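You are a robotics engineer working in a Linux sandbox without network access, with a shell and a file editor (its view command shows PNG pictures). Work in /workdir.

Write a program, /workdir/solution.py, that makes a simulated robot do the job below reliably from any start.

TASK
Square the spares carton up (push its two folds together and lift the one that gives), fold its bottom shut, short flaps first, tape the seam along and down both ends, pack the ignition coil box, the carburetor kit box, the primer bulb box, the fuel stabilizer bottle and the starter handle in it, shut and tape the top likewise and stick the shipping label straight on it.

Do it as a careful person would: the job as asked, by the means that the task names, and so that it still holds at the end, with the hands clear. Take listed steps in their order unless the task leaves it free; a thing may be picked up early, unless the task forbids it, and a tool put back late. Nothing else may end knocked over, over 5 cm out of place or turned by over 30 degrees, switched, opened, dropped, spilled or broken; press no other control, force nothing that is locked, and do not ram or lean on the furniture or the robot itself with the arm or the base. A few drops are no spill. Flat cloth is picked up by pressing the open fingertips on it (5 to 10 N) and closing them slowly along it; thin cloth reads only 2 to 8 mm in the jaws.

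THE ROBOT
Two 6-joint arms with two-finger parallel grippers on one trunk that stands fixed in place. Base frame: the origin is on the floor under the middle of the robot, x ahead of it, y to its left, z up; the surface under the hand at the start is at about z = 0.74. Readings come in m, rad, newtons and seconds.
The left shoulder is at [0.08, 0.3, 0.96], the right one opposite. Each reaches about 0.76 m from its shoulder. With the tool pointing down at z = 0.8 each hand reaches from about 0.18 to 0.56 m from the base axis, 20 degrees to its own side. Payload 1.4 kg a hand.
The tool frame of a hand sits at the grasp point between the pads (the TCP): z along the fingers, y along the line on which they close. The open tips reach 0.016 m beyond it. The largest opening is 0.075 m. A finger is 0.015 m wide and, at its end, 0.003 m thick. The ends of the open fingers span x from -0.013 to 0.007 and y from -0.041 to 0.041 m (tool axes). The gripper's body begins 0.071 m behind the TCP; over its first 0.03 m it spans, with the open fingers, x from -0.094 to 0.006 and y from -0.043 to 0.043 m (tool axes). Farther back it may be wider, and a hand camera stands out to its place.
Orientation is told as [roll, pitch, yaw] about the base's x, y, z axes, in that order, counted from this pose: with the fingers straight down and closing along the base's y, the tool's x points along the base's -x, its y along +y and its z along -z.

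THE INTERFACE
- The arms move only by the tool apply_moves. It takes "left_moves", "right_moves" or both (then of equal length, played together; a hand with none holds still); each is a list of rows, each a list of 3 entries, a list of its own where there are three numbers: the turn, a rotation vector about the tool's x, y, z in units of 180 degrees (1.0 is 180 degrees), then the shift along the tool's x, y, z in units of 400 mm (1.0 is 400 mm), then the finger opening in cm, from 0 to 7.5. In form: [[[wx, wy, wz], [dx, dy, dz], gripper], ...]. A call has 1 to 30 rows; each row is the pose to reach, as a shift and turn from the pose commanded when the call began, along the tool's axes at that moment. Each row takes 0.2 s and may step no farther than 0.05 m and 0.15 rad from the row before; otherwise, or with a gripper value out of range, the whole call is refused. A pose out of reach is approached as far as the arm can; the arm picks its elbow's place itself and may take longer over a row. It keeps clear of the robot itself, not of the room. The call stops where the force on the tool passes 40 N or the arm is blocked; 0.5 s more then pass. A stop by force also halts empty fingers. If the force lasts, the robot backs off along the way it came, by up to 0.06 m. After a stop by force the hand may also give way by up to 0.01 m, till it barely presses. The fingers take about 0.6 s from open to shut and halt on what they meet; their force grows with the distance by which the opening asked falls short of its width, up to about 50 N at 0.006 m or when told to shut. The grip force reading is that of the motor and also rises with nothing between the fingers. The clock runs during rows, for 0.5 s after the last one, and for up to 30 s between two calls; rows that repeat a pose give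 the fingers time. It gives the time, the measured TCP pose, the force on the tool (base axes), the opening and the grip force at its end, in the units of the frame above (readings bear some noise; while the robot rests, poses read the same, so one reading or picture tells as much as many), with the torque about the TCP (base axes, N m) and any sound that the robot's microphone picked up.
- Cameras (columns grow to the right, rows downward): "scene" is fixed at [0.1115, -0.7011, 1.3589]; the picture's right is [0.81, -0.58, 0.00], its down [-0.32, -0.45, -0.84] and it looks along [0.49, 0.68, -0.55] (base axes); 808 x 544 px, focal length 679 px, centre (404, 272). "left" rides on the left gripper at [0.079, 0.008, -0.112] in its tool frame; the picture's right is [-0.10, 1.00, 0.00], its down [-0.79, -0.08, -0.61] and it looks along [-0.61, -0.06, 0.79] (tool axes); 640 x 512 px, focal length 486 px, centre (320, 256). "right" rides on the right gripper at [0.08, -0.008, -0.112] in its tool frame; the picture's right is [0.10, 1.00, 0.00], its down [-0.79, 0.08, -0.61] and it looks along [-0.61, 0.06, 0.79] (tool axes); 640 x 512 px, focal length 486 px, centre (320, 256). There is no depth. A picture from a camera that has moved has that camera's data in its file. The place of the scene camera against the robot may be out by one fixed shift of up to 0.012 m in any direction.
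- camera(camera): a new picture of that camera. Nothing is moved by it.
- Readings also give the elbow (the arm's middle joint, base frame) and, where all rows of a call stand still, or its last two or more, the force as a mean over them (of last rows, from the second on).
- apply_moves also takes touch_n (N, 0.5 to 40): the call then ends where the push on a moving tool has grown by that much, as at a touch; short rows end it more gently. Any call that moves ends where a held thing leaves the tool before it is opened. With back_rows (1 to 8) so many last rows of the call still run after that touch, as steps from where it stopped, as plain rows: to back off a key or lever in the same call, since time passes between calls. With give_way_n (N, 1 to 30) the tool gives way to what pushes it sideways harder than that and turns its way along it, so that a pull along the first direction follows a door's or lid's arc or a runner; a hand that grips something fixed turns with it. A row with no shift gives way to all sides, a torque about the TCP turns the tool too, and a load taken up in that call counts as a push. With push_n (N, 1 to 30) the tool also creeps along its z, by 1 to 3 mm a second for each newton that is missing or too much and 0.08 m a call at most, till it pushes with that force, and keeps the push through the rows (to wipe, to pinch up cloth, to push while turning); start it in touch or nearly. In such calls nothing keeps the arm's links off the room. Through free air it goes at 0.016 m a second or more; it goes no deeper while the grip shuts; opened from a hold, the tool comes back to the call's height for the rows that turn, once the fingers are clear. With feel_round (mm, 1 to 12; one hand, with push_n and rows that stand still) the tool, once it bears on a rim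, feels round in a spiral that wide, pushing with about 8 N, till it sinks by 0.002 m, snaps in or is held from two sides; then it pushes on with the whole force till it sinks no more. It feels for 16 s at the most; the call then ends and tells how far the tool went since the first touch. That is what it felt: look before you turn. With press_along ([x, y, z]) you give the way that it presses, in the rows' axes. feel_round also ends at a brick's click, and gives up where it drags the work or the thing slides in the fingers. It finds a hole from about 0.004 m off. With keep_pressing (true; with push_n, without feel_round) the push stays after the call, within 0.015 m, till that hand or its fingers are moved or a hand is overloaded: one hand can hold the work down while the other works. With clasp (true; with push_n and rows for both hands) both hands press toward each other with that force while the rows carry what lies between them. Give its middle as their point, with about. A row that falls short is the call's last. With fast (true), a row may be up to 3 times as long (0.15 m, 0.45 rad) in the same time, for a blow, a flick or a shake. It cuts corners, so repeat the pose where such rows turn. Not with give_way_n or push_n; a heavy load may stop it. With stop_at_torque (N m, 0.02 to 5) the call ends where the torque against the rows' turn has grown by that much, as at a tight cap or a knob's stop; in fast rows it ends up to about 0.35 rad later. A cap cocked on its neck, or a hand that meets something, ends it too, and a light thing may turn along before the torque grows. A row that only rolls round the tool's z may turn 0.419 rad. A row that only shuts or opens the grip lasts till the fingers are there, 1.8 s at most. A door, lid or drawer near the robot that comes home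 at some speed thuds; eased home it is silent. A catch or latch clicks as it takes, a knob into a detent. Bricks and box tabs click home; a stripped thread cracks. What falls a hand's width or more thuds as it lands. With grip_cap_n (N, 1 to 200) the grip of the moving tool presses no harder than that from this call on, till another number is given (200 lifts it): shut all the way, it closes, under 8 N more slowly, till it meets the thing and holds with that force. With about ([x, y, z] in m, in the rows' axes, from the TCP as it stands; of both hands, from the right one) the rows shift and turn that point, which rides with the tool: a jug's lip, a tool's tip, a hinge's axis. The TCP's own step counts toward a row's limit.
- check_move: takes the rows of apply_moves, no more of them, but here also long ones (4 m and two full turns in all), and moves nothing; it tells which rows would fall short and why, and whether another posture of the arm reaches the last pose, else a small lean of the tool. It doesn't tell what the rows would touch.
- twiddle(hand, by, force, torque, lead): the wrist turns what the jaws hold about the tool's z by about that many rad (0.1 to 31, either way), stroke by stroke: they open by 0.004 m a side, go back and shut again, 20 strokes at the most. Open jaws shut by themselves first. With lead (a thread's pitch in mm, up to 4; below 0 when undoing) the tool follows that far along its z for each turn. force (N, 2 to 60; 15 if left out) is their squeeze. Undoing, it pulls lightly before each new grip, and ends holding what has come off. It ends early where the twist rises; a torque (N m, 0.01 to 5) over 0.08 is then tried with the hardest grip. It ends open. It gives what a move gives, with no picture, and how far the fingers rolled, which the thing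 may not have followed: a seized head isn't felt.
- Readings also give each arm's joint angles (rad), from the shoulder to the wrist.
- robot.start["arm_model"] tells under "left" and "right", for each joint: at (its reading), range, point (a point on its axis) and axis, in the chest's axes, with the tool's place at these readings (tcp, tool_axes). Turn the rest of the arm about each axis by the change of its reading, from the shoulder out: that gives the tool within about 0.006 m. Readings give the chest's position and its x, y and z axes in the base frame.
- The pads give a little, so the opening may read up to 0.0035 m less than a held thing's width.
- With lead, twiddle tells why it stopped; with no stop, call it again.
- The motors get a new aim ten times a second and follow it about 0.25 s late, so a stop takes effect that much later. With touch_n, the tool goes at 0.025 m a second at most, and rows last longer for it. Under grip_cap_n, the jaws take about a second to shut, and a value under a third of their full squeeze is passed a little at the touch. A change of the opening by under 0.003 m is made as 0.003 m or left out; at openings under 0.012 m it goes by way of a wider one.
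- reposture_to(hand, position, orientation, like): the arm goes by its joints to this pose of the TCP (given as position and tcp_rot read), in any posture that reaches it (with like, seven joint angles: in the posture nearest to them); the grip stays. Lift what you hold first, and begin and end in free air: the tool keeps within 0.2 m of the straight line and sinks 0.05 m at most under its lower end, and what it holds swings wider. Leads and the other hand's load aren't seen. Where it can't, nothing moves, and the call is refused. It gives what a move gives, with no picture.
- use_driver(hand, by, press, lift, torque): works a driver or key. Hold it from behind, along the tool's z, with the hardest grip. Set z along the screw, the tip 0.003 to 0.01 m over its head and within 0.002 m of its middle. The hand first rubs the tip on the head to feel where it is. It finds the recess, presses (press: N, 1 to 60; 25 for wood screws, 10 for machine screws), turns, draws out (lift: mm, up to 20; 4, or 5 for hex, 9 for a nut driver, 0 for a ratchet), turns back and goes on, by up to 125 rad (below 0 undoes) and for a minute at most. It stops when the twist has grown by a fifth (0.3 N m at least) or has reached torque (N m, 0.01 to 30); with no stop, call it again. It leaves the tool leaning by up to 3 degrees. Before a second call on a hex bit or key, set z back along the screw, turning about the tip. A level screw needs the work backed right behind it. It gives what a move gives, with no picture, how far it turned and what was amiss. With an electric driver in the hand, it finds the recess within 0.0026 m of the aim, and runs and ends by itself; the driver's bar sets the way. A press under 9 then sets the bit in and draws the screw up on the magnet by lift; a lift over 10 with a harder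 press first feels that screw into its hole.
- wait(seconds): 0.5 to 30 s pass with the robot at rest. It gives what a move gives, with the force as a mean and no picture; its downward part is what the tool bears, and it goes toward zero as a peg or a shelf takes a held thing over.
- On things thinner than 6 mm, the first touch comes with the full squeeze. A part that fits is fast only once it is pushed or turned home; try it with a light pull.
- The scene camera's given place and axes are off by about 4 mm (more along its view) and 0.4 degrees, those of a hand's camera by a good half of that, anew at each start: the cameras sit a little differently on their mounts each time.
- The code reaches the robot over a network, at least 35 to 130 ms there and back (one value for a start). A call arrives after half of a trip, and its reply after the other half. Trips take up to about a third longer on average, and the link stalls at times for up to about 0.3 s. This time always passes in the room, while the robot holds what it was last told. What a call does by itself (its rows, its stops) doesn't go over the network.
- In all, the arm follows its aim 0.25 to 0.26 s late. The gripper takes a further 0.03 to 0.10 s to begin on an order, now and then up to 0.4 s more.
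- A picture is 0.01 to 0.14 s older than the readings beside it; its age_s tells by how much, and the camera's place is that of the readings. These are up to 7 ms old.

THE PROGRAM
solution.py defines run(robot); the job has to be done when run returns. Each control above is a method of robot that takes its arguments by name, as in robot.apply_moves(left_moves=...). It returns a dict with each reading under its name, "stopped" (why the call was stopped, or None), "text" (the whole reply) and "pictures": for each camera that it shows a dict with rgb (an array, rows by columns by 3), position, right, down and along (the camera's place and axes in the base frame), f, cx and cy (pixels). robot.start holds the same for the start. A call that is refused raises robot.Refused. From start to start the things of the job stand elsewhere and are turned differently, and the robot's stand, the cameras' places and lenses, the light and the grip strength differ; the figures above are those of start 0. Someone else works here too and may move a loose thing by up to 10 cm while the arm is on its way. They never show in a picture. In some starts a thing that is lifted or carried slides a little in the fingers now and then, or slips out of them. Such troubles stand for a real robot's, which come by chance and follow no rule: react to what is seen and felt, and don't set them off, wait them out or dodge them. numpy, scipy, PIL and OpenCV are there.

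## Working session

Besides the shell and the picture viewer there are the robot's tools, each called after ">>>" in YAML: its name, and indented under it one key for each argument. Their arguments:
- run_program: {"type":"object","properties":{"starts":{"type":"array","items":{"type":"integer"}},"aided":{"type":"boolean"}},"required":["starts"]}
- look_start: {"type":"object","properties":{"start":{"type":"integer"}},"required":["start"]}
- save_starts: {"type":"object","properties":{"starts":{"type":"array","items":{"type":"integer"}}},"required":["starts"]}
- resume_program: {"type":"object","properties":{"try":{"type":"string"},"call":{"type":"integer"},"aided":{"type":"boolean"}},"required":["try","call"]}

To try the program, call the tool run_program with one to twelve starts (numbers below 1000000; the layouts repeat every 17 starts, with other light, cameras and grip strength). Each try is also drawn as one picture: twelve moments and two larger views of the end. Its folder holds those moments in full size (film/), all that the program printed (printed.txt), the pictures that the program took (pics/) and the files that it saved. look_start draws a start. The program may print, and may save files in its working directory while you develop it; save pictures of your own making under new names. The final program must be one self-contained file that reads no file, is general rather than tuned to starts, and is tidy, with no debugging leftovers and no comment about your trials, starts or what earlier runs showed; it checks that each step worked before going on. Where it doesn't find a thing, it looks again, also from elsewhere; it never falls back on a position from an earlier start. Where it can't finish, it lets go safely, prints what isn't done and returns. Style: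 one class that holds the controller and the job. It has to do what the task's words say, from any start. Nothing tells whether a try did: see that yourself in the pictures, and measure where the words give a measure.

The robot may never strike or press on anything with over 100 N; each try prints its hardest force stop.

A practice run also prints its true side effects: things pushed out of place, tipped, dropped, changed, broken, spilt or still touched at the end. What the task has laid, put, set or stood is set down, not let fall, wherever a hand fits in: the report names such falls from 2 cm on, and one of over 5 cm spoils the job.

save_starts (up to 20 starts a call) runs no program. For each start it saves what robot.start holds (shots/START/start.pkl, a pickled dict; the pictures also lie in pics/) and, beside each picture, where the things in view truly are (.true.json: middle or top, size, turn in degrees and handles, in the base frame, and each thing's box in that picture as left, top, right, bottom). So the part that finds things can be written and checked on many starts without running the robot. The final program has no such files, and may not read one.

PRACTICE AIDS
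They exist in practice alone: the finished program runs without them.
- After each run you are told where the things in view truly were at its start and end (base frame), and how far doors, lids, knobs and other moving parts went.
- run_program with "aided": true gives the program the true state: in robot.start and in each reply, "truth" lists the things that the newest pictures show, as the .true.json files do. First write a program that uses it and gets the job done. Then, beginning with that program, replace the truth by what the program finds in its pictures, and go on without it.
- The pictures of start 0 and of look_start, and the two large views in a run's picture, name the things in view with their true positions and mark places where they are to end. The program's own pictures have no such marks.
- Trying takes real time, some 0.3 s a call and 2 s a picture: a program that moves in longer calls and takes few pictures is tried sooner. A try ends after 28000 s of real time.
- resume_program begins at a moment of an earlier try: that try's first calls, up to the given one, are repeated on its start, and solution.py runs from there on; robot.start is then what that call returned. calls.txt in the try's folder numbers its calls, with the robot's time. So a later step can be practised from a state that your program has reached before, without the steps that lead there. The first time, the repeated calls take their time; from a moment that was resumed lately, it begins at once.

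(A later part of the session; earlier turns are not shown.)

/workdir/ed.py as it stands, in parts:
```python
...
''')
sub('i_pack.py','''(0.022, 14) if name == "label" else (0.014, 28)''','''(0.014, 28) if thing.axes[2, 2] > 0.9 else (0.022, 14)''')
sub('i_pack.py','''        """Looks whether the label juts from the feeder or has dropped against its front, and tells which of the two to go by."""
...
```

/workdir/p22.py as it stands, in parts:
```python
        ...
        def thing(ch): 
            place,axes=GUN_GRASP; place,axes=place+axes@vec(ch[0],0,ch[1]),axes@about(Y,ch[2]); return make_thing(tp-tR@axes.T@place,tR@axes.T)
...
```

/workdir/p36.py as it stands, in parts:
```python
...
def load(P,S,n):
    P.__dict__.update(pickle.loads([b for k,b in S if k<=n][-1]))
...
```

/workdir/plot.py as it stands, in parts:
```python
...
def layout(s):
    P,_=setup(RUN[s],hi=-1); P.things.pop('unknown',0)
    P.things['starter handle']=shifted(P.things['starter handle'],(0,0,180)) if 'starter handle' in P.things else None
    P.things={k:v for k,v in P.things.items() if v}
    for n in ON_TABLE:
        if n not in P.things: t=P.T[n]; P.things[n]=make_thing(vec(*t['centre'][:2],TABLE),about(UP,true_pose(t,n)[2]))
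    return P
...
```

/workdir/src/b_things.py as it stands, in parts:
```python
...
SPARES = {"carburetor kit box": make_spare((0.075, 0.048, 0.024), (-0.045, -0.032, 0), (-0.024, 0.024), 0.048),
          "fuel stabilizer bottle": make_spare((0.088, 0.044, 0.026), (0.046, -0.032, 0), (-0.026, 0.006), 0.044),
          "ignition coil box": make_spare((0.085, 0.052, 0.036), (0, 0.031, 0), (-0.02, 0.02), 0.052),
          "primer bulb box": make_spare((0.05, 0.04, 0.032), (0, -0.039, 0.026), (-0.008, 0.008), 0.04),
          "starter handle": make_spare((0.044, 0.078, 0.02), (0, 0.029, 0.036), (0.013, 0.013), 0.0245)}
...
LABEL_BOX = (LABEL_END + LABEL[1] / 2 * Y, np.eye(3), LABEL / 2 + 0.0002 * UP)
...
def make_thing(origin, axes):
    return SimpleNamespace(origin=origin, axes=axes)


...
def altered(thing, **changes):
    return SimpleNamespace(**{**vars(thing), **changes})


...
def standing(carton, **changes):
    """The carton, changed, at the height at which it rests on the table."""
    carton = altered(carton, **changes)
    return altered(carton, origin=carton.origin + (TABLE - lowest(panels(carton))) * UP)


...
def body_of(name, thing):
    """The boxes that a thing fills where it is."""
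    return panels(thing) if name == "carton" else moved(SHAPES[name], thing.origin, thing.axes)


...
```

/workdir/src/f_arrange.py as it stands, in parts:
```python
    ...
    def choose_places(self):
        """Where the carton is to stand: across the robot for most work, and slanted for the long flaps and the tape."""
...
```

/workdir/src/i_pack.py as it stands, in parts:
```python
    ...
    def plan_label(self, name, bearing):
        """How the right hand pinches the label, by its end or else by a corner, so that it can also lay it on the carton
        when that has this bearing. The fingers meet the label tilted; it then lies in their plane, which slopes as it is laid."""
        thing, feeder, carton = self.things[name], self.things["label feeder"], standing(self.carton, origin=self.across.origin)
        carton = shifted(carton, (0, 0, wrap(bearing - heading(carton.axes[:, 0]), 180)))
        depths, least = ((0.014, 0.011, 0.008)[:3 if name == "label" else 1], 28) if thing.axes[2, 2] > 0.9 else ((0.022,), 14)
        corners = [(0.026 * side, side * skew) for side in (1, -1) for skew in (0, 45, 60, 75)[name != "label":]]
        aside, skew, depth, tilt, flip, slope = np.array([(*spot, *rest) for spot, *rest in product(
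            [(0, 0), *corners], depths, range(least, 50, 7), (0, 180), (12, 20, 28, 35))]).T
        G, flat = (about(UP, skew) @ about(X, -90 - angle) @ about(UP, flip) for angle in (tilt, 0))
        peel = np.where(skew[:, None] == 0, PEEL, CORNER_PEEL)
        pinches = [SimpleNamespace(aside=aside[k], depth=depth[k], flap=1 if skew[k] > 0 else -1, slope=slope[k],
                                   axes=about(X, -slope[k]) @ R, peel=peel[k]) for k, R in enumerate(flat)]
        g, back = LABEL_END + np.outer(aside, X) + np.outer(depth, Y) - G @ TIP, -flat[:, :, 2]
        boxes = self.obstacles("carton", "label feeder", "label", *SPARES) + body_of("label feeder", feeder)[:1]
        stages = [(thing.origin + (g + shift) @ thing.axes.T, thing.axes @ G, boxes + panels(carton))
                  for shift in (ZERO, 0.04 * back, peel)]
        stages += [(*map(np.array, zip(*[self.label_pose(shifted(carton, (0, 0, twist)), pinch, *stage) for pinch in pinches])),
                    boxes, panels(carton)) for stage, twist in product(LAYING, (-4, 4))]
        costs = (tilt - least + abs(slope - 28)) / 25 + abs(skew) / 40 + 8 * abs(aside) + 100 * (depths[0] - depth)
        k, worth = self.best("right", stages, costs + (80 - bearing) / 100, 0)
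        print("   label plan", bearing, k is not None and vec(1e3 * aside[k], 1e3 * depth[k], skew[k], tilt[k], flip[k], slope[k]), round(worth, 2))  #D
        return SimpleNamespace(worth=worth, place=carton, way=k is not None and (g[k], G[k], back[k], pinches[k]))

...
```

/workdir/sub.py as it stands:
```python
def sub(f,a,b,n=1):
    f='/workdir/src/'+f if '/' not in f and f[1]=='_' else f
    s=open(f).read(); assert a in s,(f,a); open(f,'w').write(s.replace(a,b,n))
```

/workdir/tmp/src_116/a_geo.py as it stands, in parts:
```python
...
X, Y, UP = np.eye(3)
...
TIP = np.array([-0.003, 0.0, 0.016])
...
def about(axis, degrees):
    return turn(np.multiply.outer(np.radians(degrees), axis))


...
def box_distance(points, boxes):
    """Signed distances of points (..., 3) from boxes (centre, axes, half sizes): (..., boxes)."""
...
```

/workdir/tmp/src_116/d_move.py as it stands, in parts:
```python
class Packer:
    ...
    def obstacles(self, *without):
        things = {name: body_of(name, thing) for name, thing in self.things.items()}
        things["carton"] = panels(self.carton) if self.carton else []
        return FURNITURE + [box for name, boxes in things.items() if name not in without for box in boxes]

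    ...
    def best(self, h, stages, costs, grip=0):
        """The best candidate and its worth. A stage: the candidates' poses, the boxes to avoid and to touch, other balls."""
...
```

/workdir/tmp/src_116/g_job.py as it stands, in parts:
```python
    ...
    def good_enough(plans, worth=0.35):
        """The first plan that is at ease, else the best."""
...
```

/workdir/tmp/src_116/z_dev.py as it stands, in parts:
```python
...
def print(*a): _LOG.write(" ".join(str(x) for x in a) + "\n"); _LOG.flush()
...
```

```bash
cd /workdir; for s in 4 12 15 157; do echo "=== $s"; awk '/MARK begun/{f=1} f' runs/119_start$s/log.txt | grep -v "^  #[0-9]* t=.* l pt" | grep -v "^==" | grep -v "label plan\|MARK\|^ *[~^]" | sed 's/np.float64//g;s/  */ /g;s/ deg \[.*\] F/ F/;s/t=[0-9.]* r pt//' | cut -c1-130; done
```

```text
=== 4
START [0.495, -0.359, 0.815] -100.0 0 feeder [0.52, -0.363, 0.777]
GO BY label feeder
PLAN 0.0 0.014 tilt 42.0
 approach label f 0 -3 mm 0.1 deg -> 5 -2 mm -0.2 deg dz 0 0.97 134 []
 #88  [ 0.467 -0.355 0.815] e [-0.5 -0.6 2.6] F [-2.1, 0.5, 1.0] w 0.036 0.5
 #91  [ 0.461 -0.354 0.826] e [ 1.4 -1.1 5.1] F [-0.4, -0.5, 0.7] w 0.0135 0.1
 label grip 0.0003 47.3 39.0
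 #94  [ 0.462 -0.354 0.828] e [ 2.1 -0.6 7. ] F [1.1, -0.8, 1.3] w 0.0003 47.3
 #97  [ 0.391 -0.345 0.878] e [ 1.7 -4.3 2.8] F [0.9, 0.6, -1.1] w 0.0 47.1
TAKEN
HELD [0.413, -0.348, 0.848] -100.0 52 feeder [0.52, -0.363, 0.777]
 tip to middle 0.0374
 #106  [ 0.43 -0.35 0.822] e [-7.2 -0.8 -9.9] F [0.6, 0.6, -1.9] w 0.0152 0.0
LAID BACK [0.44, -0.352, 0.786] -101.0 54 feeder [0.52, -0.363, 0.777]
 label lies [ 0.4922 -0.3279 0.7983] [-0.846 0.5261 0.0872] 0.33 81
Trouble the label is neither on the feeder nor against it
 at see_label:2369 < fetch:2680 #111
LIES [0.456, -0.373, 0.964] -133.0 95 feeder [0.52, -0.363, 0.777]
 label lies [ 0.4368 -0.3399 0.7727] [-0.7567 0.1192 0.6428] 0.16 87
Trouble the label is neither on the feeder nor against it
 at see_label:2369 < fetch:2680 #120
LIES [0.466, -0.375, 0.961] -141.0 98 feeder [0.52, -0.363, 0.777]
 label lies [ 0.4744 -0.3397 0.7975] [-0.9359 0.3414 0.0872] 0.21 73
Trouble the label is neither on the feeder nor against it
 at see_label:2369 < fetch:2680 #129
LIES [0.446, -0.363, 0.959] -119.0 90 feeder [0.52, -0.363, 0.777]
 #141  [ 0.437 -0.349 0.822] e [-1.9 0.3 -9.8] F [0.3, -0.3, -0.9] w 0.0152 0.1
LAID BACK [0.504, -0.368, 0.816] -113.0 0 feeder [0.52, -0.363, 0.777]
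 label lies [ 0.5047 -0.3682 0.8165] [0. 0. 1.] 0.93 119
GO BY label
PLAN 0.026 0.014 tilt 28.0
 approach label at 0.529 -0.378 -113 -> at 0.530 -0.381 -113 dz -1 0.95 56 []
 #155  [ 0.461 -0.379 0.814] e [0.5 0.3 2.1] F [0.0, 0.8, 0.7] w 0.031 0.1
 #158  [ 0.455 -0.375 0.819] e [-2.2 3. -2.2] F [0.1, -0.4, 0.1] w 0.0129 0.1
 label grip 0.0 51.3 37.5
 #161  [ 0.457 -0.375 0.826] e [0.5 2.3 4.5] F [-0.5, 0.2, 3.1] w 0.0 51.3
 #164  [ 0.391 -0.346 0.873] e [ 0.3 3. -2.6] F [1.2, -0.5, -1.6] w 0.0 50.4
TAKEN
HELD [0.433, -0.337, 0.847] -110.0 35 feeder [0.52, -0.363, 0.777]
 tip to middle 0.05
 #173  [ 0.436 -0.372 0.822] e [ 1.9 2.6 -10. ] F [1.2, 1.0, -2.8] w 0.0149 0.1
LAID BACK [0.514, -0.371, 0.815] -112.0 0 feeder [0.52, -0.363, 0.777]
 #178  [ 0.504 -0.361 0.813] e [ 1.3 0.1 -2.7] F [-0.1, -0.1, 9.8] w 0.0 38.9
 #179  [ 0.502 -0.358 0.815] e [18.6 -0.8 -1. ] F [4.2, -2.8, 8.3] w 0.0 38.5
 #182  [ 0.504 -0.355 0.848] e [ 2. 3.3 -6.9] F [-0.4, 0.3, -0.9] w 0.0 38.9
SLID [0.514, -0.371, 0.815] -112.0 0 feeder [0.52, -0.363, 0.777]
=== 12
START [0.423, -0.383, 0.815] -61.0 0 feeder [0.445, -0.371, 0.777]
GO BY label feeder
PLAN 0.0 0.014 tilt 35.0
 approach label f 1 -0 mm 1.2 deg -> 2 -3 mm 0.6 deg dz -3 0.97 136 []
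 #133  [ 0.392 -0.405 0.811] e [-1.7 -1. 1.6] F [-0.6, 0.4, 0.0] w 0.0331 0.0
 #136  [ 0.388 -0.414 0.822] e [-0.2 -6.7 3.4] F [0.7, 0.8, 0.8] w 0.0129 0.1
 label grip 0.0002 55.8 41.9
 #139  [ 0.391 -0.412 0.827] e [ 2.6 -4.8 8.7] F [0.0, -0.4, 3.1] w 0.0002 55.8
 #142  [ 0.325 -0.449 0.875] e [-1.2 -6.1 2.5] F [1.4, 0.0, -0.7] w 0.0002 55.7
TAKEN
HELD [0.348, -0.425, 0.844] -60.0 44 feeder [0.445, -0.371, 0.777]
 tip to middle 0.0453
 #151  [ 0.364 -0.414 0.814] e [ -5.1 4.2 -15.4] F [-0.4, 1.3, -0.3] w 0.0152 0.5
LAID BACK [0.35, -0.411, 0.807] -59.0 159 feeder [0.445, -0.371, 0.777]
 label lies [ 0.3759 -0.4241 0.7689] [-0.7411 -0.3491 0.5736] 0.35 69
Trouble the label is neither on the feeder nor against it
 at see_label:2369 < fetch:2680 #156
LIES [0.389, -0.41, 0.957] -125.0 90 feeder [0.445, -0.371, 0.777]
 label lies [ 0.3729 -0.4264 0.7728] [-0.6173 -0.3448 0.7071] 0.4 80
Trouble the label is neither on the feeder nor against it
 at see_label:2369 < fetch:2680 #165
LIES [0.379, -0.398, 0.953] -133.0 89 feeder [0.445, -0.371, 0.777]
 label lies [ 0.3723 -0.4178 0.7681] [-0.6596 -0.3895 0.6428] 0.26 68
Trouble the label is neither on the feeder nor against it
 at see_label:2369 < fetch:2680 #174
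LIES [0.367, -0.38, 0.954] -100.0 83 feeder [0.445, -0.371, 0.777]
 #184  [ 0.367 -0.418 0.819] e [ -3.4 -0.3 -10.1] F [0.6, -0.1, -1.0] w 0.015 0.0
LAID BACK [0.443, -0.378, 0.815] -72.0 0 feeder [0.445, -0.371, 0.777]
 label lies [ 0.4428 -0.3769 0.8139] [0. 0. 1.] 0.93 97
GO BY label
PLAN 0.0 0.014 tilt 49.0
 approach label at 0.467 -0.368 -71 -> at 0.468 -0.370 -71 dz -2 0.97 76 []
 #197  [ 0.415 -0.387 0.809] e [-1.1 0.5 -0.7] F [-1.7, 0.6, 0.8] w 0.041 0.1
 #200  [ 0.397 -0.392 0.809] e [-8.4 -0.7 -8.6] F [-0.2, 0.0, -0.1] w 0.0127 0.3
 label grip 0.008 56.2 42.8
 #203  [ 0.396 -0.391 0.809] e [-9.3 -0. -8.5] F [-4.0, -1.1, 1.7] w 0.008 56.2
Trouble the label isn't between the fingers
 at check_holds:819 < play:863 < play:2630 < move:892 < nudge:908 #204
LIES [0.443, -0.378, 0.815] -72.0 0 feeder [0.446, -0.371, 0.777]
 label lies [ 0.4461 -0.377 0.8129] [0. 0. 1.] 0.98 94
GO BY label
Traceback (most recent call last):
 File "solution.py", line 2703, in run
 lay(d, 0.014, -15); fetch(d, 1)
 File "solution.py", line 2682, in fetch
 print("PLAN", vars(plan.way[3])["aside"], plan.way[3].depth, "tilt", np.degrees(np.arcsin(-plan.way[1][2, 2])).round())
TypeError: 'bool' object is not subscriptable

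=== 15
START [0.053, -0.526, 0.815] -157.0 0 feeder [0.063, -0.55, 0.777]
GO BY label feeder
PLAN 0.026 0.014 tilt 35.0
 approach label f 1 3 mm 0.0 deg -> 1 3 mm 0.0 deg dz 0 0.0 0 []
 find label f #104 4 4 mm 0.2 deg 0.94 170
 #112  [ 0.021 -0.496 0.812] e [-1.8 -0.9 -0.4] F [-1.4, 0.6, 0.1] w 0.033 0.0
 #115  [ 0.011 -0.497 0.823] e [-5.6 -4. 1.3] F [0.7, 0.3, 0.0] w 0.0129 0.0
 label grip 0.0 50.3 34.3
 #118  [ 0.013 -0.501 0.829] e [-4. -8.1 7.9] F [-0.5, -0.3, 2.4] w 0.0 50.3
 #121  [ 0.004 -0.473 0.898] e [-2.9 -2.7 1.6] F [-1.4, 0.2, -0.4] w 0.0 50.1
TAKEN
HELD [0.033, -0.491, 0.862] -142.0 46 feeder [0.063, -0.55, 0.777]
 tip to middle 0.0495
 STOP 128 ["right hand out of reach, approached as far as the arm can: row 4 (row 4: the arm would meet the robot's body; short by
run
 lay(d, 0.012, 0); fetch(d, 1)
 File "solution.py", line 2693, in lay
 d.nudge("right", grip=1.5, hold=3); d.nudge("right", -0.035 * f.axes[:, 1] + 0.008 * UP, speed=0.05)
 File "solution.py", line 908, in nudge
 self.move({h: [(self.aim(h)[0] + shift, None, grip, push)]}, **options)
 File "solution.py", line 892, in move
 self.play(rows, strict, **options)
 File "solution.py", line 2630, in play
 try: return super().play(rows, *a, **kw)
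 File "solution.py", line 865, in play
 raise RuntimeError(stopped or "a hand fell short of its way")
RuntimeError: a hand fell short of its way

=== 157
START [0.495, -0.359, 0.815] -100.0 0 feeder [0.52, -0.363, 0.777]
GO BY label feeder
PLAN 0.0 0.014 tilt 42.0
 approach label f 1 3 mm 0.1 deg -> 3 5 mm 0.3 deg dz 0 0.96 135 []
 #85  [ 0.465 -0.349 0.814] e [-0.3 -1. 1. ] F [-1.2, -0.8, -0.8] w 0.0359 0.0
 #88  [ 0.454 -0.348 0.82 ] e [-3.1 -1.4 -1.7] F [0.9, 0.1, 0.9] w 0.0129 0.0
 label grip 0.0004 51.5 38.4
 #91  [ 0.46 -0.349 0.829] e [ 2.7 -2.5 7.4] F [-1.3, 0.3, 3.0] w 0.0004 51.5
 #94  [ 0.385 -0.337 0.873] e [-1.4 -2.7 -2.6] F [1.7, 0.1, -1.6] w 0.0004 50.9
TAKEN
HELD [0.417, -0.347, 0.85] -100.0 38 feeder [0.52, -0.363, 0.777]
 tip to middle 0.0403
 #102  [ 0.434 -0.344 0.823] e [-0.2 -1.2 -9. ] F [1.1, -0.3, -1.0] w 0.0152 0.1
LAID BACK [0.502, -0.361, 0.815] -100.0 0 feeder [0.52, -0.363, 0.777]
 label lies [ 0.502 -0.3559 0.8145] [0. 0. 1.] 0.97 90
GO BY label
PLAN 0.0 0.014 tilt 35.0
 approach label at 0.527 -0.361 -101 -> at 0.532 -0.361 -100 dz -0 0.97 72 []
 #115  [ 0.472 -0.348 0.815] e [0.7 2. 2.6] F [0.0, -0.4, 1.0] w 0.0329 0.0
 #118  [ 0.464 -0.347 0.82 ] e [-1.3 1.9 -0.9] F [0.6, 0.6, 0.9] w 0.0129 0.2
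 label grip 0.0 50.3 37.9
 #121  [ 0.467 -0.347 0.825] e [1.8 1.4 4.5] F [-1.8, 0.0, 1.4] w 0.0 50.3
 #124  [ 0.395 -0.336 0.874] e [ 0.7 0.4 -1.3] F [1.6, 0.2, -0.9] w 0.0 49.8
TAKEN
HELD [0.425, -0.348, 0.85] -100.0 39 feeder [0.52, -0.363, 0.777]
 tip to middle 0.0398
 #133  [ 0.44 -0.345 0.829] e [ 3.8 -2.3 -3.4] F [0.0, 0.3, -0.1] w 0.0152 0.0
LAID BACK [0.479, -0.366, 0.822] -115.0 7 feeder [0.52, -0.363, 0.777]
 label lies [ 0.4751 -0.3262 0.7977] [-0.9039 0.4187 0.0872] 0.28 64
Trouble the label is neither on the feeder nor against it
 at see_label:2369 < fetch:2680 #138
LIES [0.448, -0.361, 0.962] -119.0 89 feeder [0.52, -0.363, 0.777]
 label lies [ 0.4682 -0.329 0.7973] [-0.9286 0.3608 0.0872] 0.21 70
Trouble the label is neither on the feeder nor against it
 at see_label:2369 < fetch:2680 #147
LIES [0.443, -0.355, 0.964] -112.0 86 feeder [0.52, -0.363, 0.777]
 label lies [ 0.4371 -0.359 0.7667] [-0.8041 0.1564 0.5736] 0.37 59
Trouble the label is neither on the feeder nor against it
 at see_label:2369 < fetch:2680 #156
LIES [0.439, -0.352, 0.96] -122.0 84 feeder [0.52, -0.363, 0.777]
 #168  [ 0.433 -0.344 0.822] e [-3.1 -1. -9.9] F [0.8, 0.4, -1.2] w 0.0152 0.1
LAID BACK [0.513, -0.361, 0.815] -101.0 0 feeder [0.52, -0.363, 0.777]
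 #174  [ 0.5 -0.355 0.812] e [-0.8 -1.5 -3.6] F [0.7, -0.4, 8.8] w 0.0 37.2
 #175  [ 0.486 -0.354 0.814] e [ 5.5 -3.9 -2.1] F [3.2, -0.4, 5.1] w 0.0 36.9
 #178  [ 0.489 -0.356 0.854] e [ 2.9 -1.1 0.2] F [-0.4, -0.4, -0.2] w 0.0 37.6
SLID [0.513, -0.361, 0.815] -101.0 0 feeder [0.52, -0.363, 0.777]
```

```bash
cd /workdir
python3 - <<'EOF'
from sub import sub
sub('i_pack.py','''        depths, least = ((0.014, 0.011, 0.008)[:3 if name == "label" else 1], 28) if thing.axes[2, 2] > 0.9 else ((0.022,), 14)
        corners = [(0.026 * side, side * skew) for side in (1, -1) for skew in (0, 45, 60, 75)[name != "label":]]
''','''        astray, leaning = name == "label", thing.axes[2, 2] < 0.9
        depths, least = ([0.022], 14) if leaning else ([0.014] + [0.011, 0.008] * astray, 28)
        corners = [(0.026 * side, side * skew) for side in (1, -1) for skew in [0] * astray + [45, 60, 75]]
''')
sub('i_pack.py','''        boxes = self.obstacles("carton", "label feeder", "label", *SPARES) + body_of("label feeder", feeder)[:1]
''','''        boxes = self.obstacles("carton", "label feeder", "label", *SPARES) + body_of("label feeder", feeder)[:1]
        jut = box_distance(thing.origin + (g + G @ TIP) @ thing.axes.T, [(*boxes[-1][:2], boxes[-1][2] + UP)])[:, 0]
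''')
sub('i_pack.py','''        costs = (tilt - least + abs(slope - 28)) / 25 + abs(skew) / 40 + 8 * abs(aside) + 100 * (depths[0] - depth)
        k, worth = self.best("right", stages, costs + (80 - bearing) / 100, 0)
''','''        costs = ((tilt - least + abs(slope - 28)) / 25 + abs(skew) / 40 + (80 - bearing) / 100 + 8 * abs(aside)
                 + 100 * (depths[0] - depth) + 300 * np.maximum(0.008 - jut, 0) * (not leaning))
        k, worth = self.best("right", stages, costs, 0)
''')
EOF
cat > p87.py <<'EOF'
from plot import *
import p5
for s in (1,4,12,15):
    P=layout(s); P.table=pickle.load(open(f'tmp/table{s}.pkl','rb')); log=[]; p5.print=lambda *a:log.append(' '.join(map(str,a)))
    P.failures=1; P.maybe=[]; P.choose_places(); P.carton=standing(altered(P.across,flaps=np.full((2,4),90.)))
    for n in SPARES: P.things.pop(n)
    f=P.things['label feeder']; mid=LABEL_BOX[0]
    for back,tw in ((.007,0),(.011,3),(.013,17),(.013,-17),(.02,-11),(-.02,0)):
        ax=f.axes@about(UP,tw); c=f.origin+f.axes@(mid+back*Y)+.002*UP
        P.things['label']=make_thing(c-ax@mid,ax); t=time.time()
        pl=P.good_enough((P.plan_label('label',b) for b in range(80,19,-10)),.7)
        w=pl.way
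        print(s,back,tw,w and (w[3].aside,w[3].depth,round(np.degrees(np.arcsin(-w[1][2,2]))),w[2].round(1)[0]),round(pl.worth,2),'%.1fs'%(time.time()-t))
EOF
./b2.sh e32.py; python3 p87.py | sed 's/np.float64//g'; ls runs/112_start129/pics/*.png | xargs -n1 basename | sort -n | tail -5 | tr '\n' ' '; cat runs/112_start129/printed.txt
```

```text
1 0.007 0 ((0.0), (0.008), 28, (-0.0)) 0.6 3.5s
1 0.011 3 ((-0.026), (0.008), 28, (-0.0)) -0.35 3.5s
1 0.013 17 ((-0.026), (0.008), 28, (-0.0)) 0.45 3.3s
1 0.013 -17 ((0.026), (0.008), 28, (-0.0)) 0.45 3.3s
1 0.02 -11 ((0.026), (0.008), 28, (-0.0)) -3.14 3.4s
1 -0.02 0 ((0.0), (0.014), 28, (-0.0)) 1.23 0.5s
4 0.007 0 ((0.0), (0.008), 42, (-0.0)) -0.01 3.6s
4 0.011 3 ((-0.026), (0.008), 35, (-0.0)) -0.82 3.5s
4 0.013 17 ((-0.026), (0.008), 28, (-0.0)) 0.29 3.4s
4 0.013 -17 ((0.026), (0.008), 28, (-0.0)) -0.14 3.3s
4 0.02 -11 ((0.026), (0.008), 28, (-0.0)) -3.39 3.1s
4 -0.02 0 ((0.0), (0.014), 42, (-0.0)) 0.55 3.7s
12 0.007 0 ((0.0), (0.008), 35, (-0.0)) 0.18 3.5s
12 0.011 3 ((-0.026), (0.008), 35, (-0.0)) -1.01 3.2s
12 0.013 17 ((-0.026), (0.008), 35, (-0.0)) 0.0 3.0s
12 0.013 -17 ((0.026), (0.008), 35, (-0.0)) 0.09 3.2s
12 0.02 -11 ((0.026), (0.008), 28, (-0.0)) -3.12 2.9s
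12 -0.02 0 ((0.0), (0.014), 42, (-0.0)) 0.61 3.0s
15 0.007 0 ((0.026), (0.008), 35, (0.7)) -2.38 2.8s
15 0.011 3 ((0.026), (0.008), 35, (0.7)) -3.64 2.8s
15 0.013 17 ((0.026), (0.008), 42, (0.7)) -7.28 3.3s
15 0.013 -17 ((0.026), (0.008), 35, (1.0)) -3.41 2.6s
15 0.02 -11 ((0.026), (0.008), 42, (0.9)) -5.74 2.5s
15 -0.02 0 ((0.026), (0.014), 42, (0.9)) -2.18 2.6s
2097_right.png 2099_right.png 2101_right.png 2103_right.png 2105_right.png Trouble: the tape gun has slipped out of the right hand
Trouble: the starter handle has slipped out of the left hand
Trouble: the tape gun has slipped out of the right hand
Trouble: the tape gun isn't to be seen
Trouble: the tape gun isn't to be seen
Trouble: the tape gun isn't to be seen
Trouble: the tape gun isn't to be seen
Trouble: the tape gun isn't to be seen
Trouble: the tape gun isn't to be seen
Trouble: the tape gun isn't to be seen
Trouble: the tape gun isn't to be seen
Trouble: the tape gun isn't to be seen
Trouble: the tape gun isn't to be seen
Not done: putting the tape gun back
```

```bash
cd /workdir && ls src && wc -l src/*.py
```

```text
a_geo.py
b_things.py
c_see.py
d_move.py
e_look.py
f_arrange.py
f_square.py
g_job.py
h_tape.py
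i_pack.py
j_run.py
z_dev.py
   215 src/a_geo.py
   255 src/b_things.py
   245 src/c_see.py
   387 src/d_move.py
   317 src/e_look.py
   314 src/f_arrange.py
   115 src/f_square.py
   235 src/g_job.py
   204 src/h_tape.py
   208 src/i_pack.py
    69 src/j_run.py
   114 src/z_dev.py
  2678 total
```

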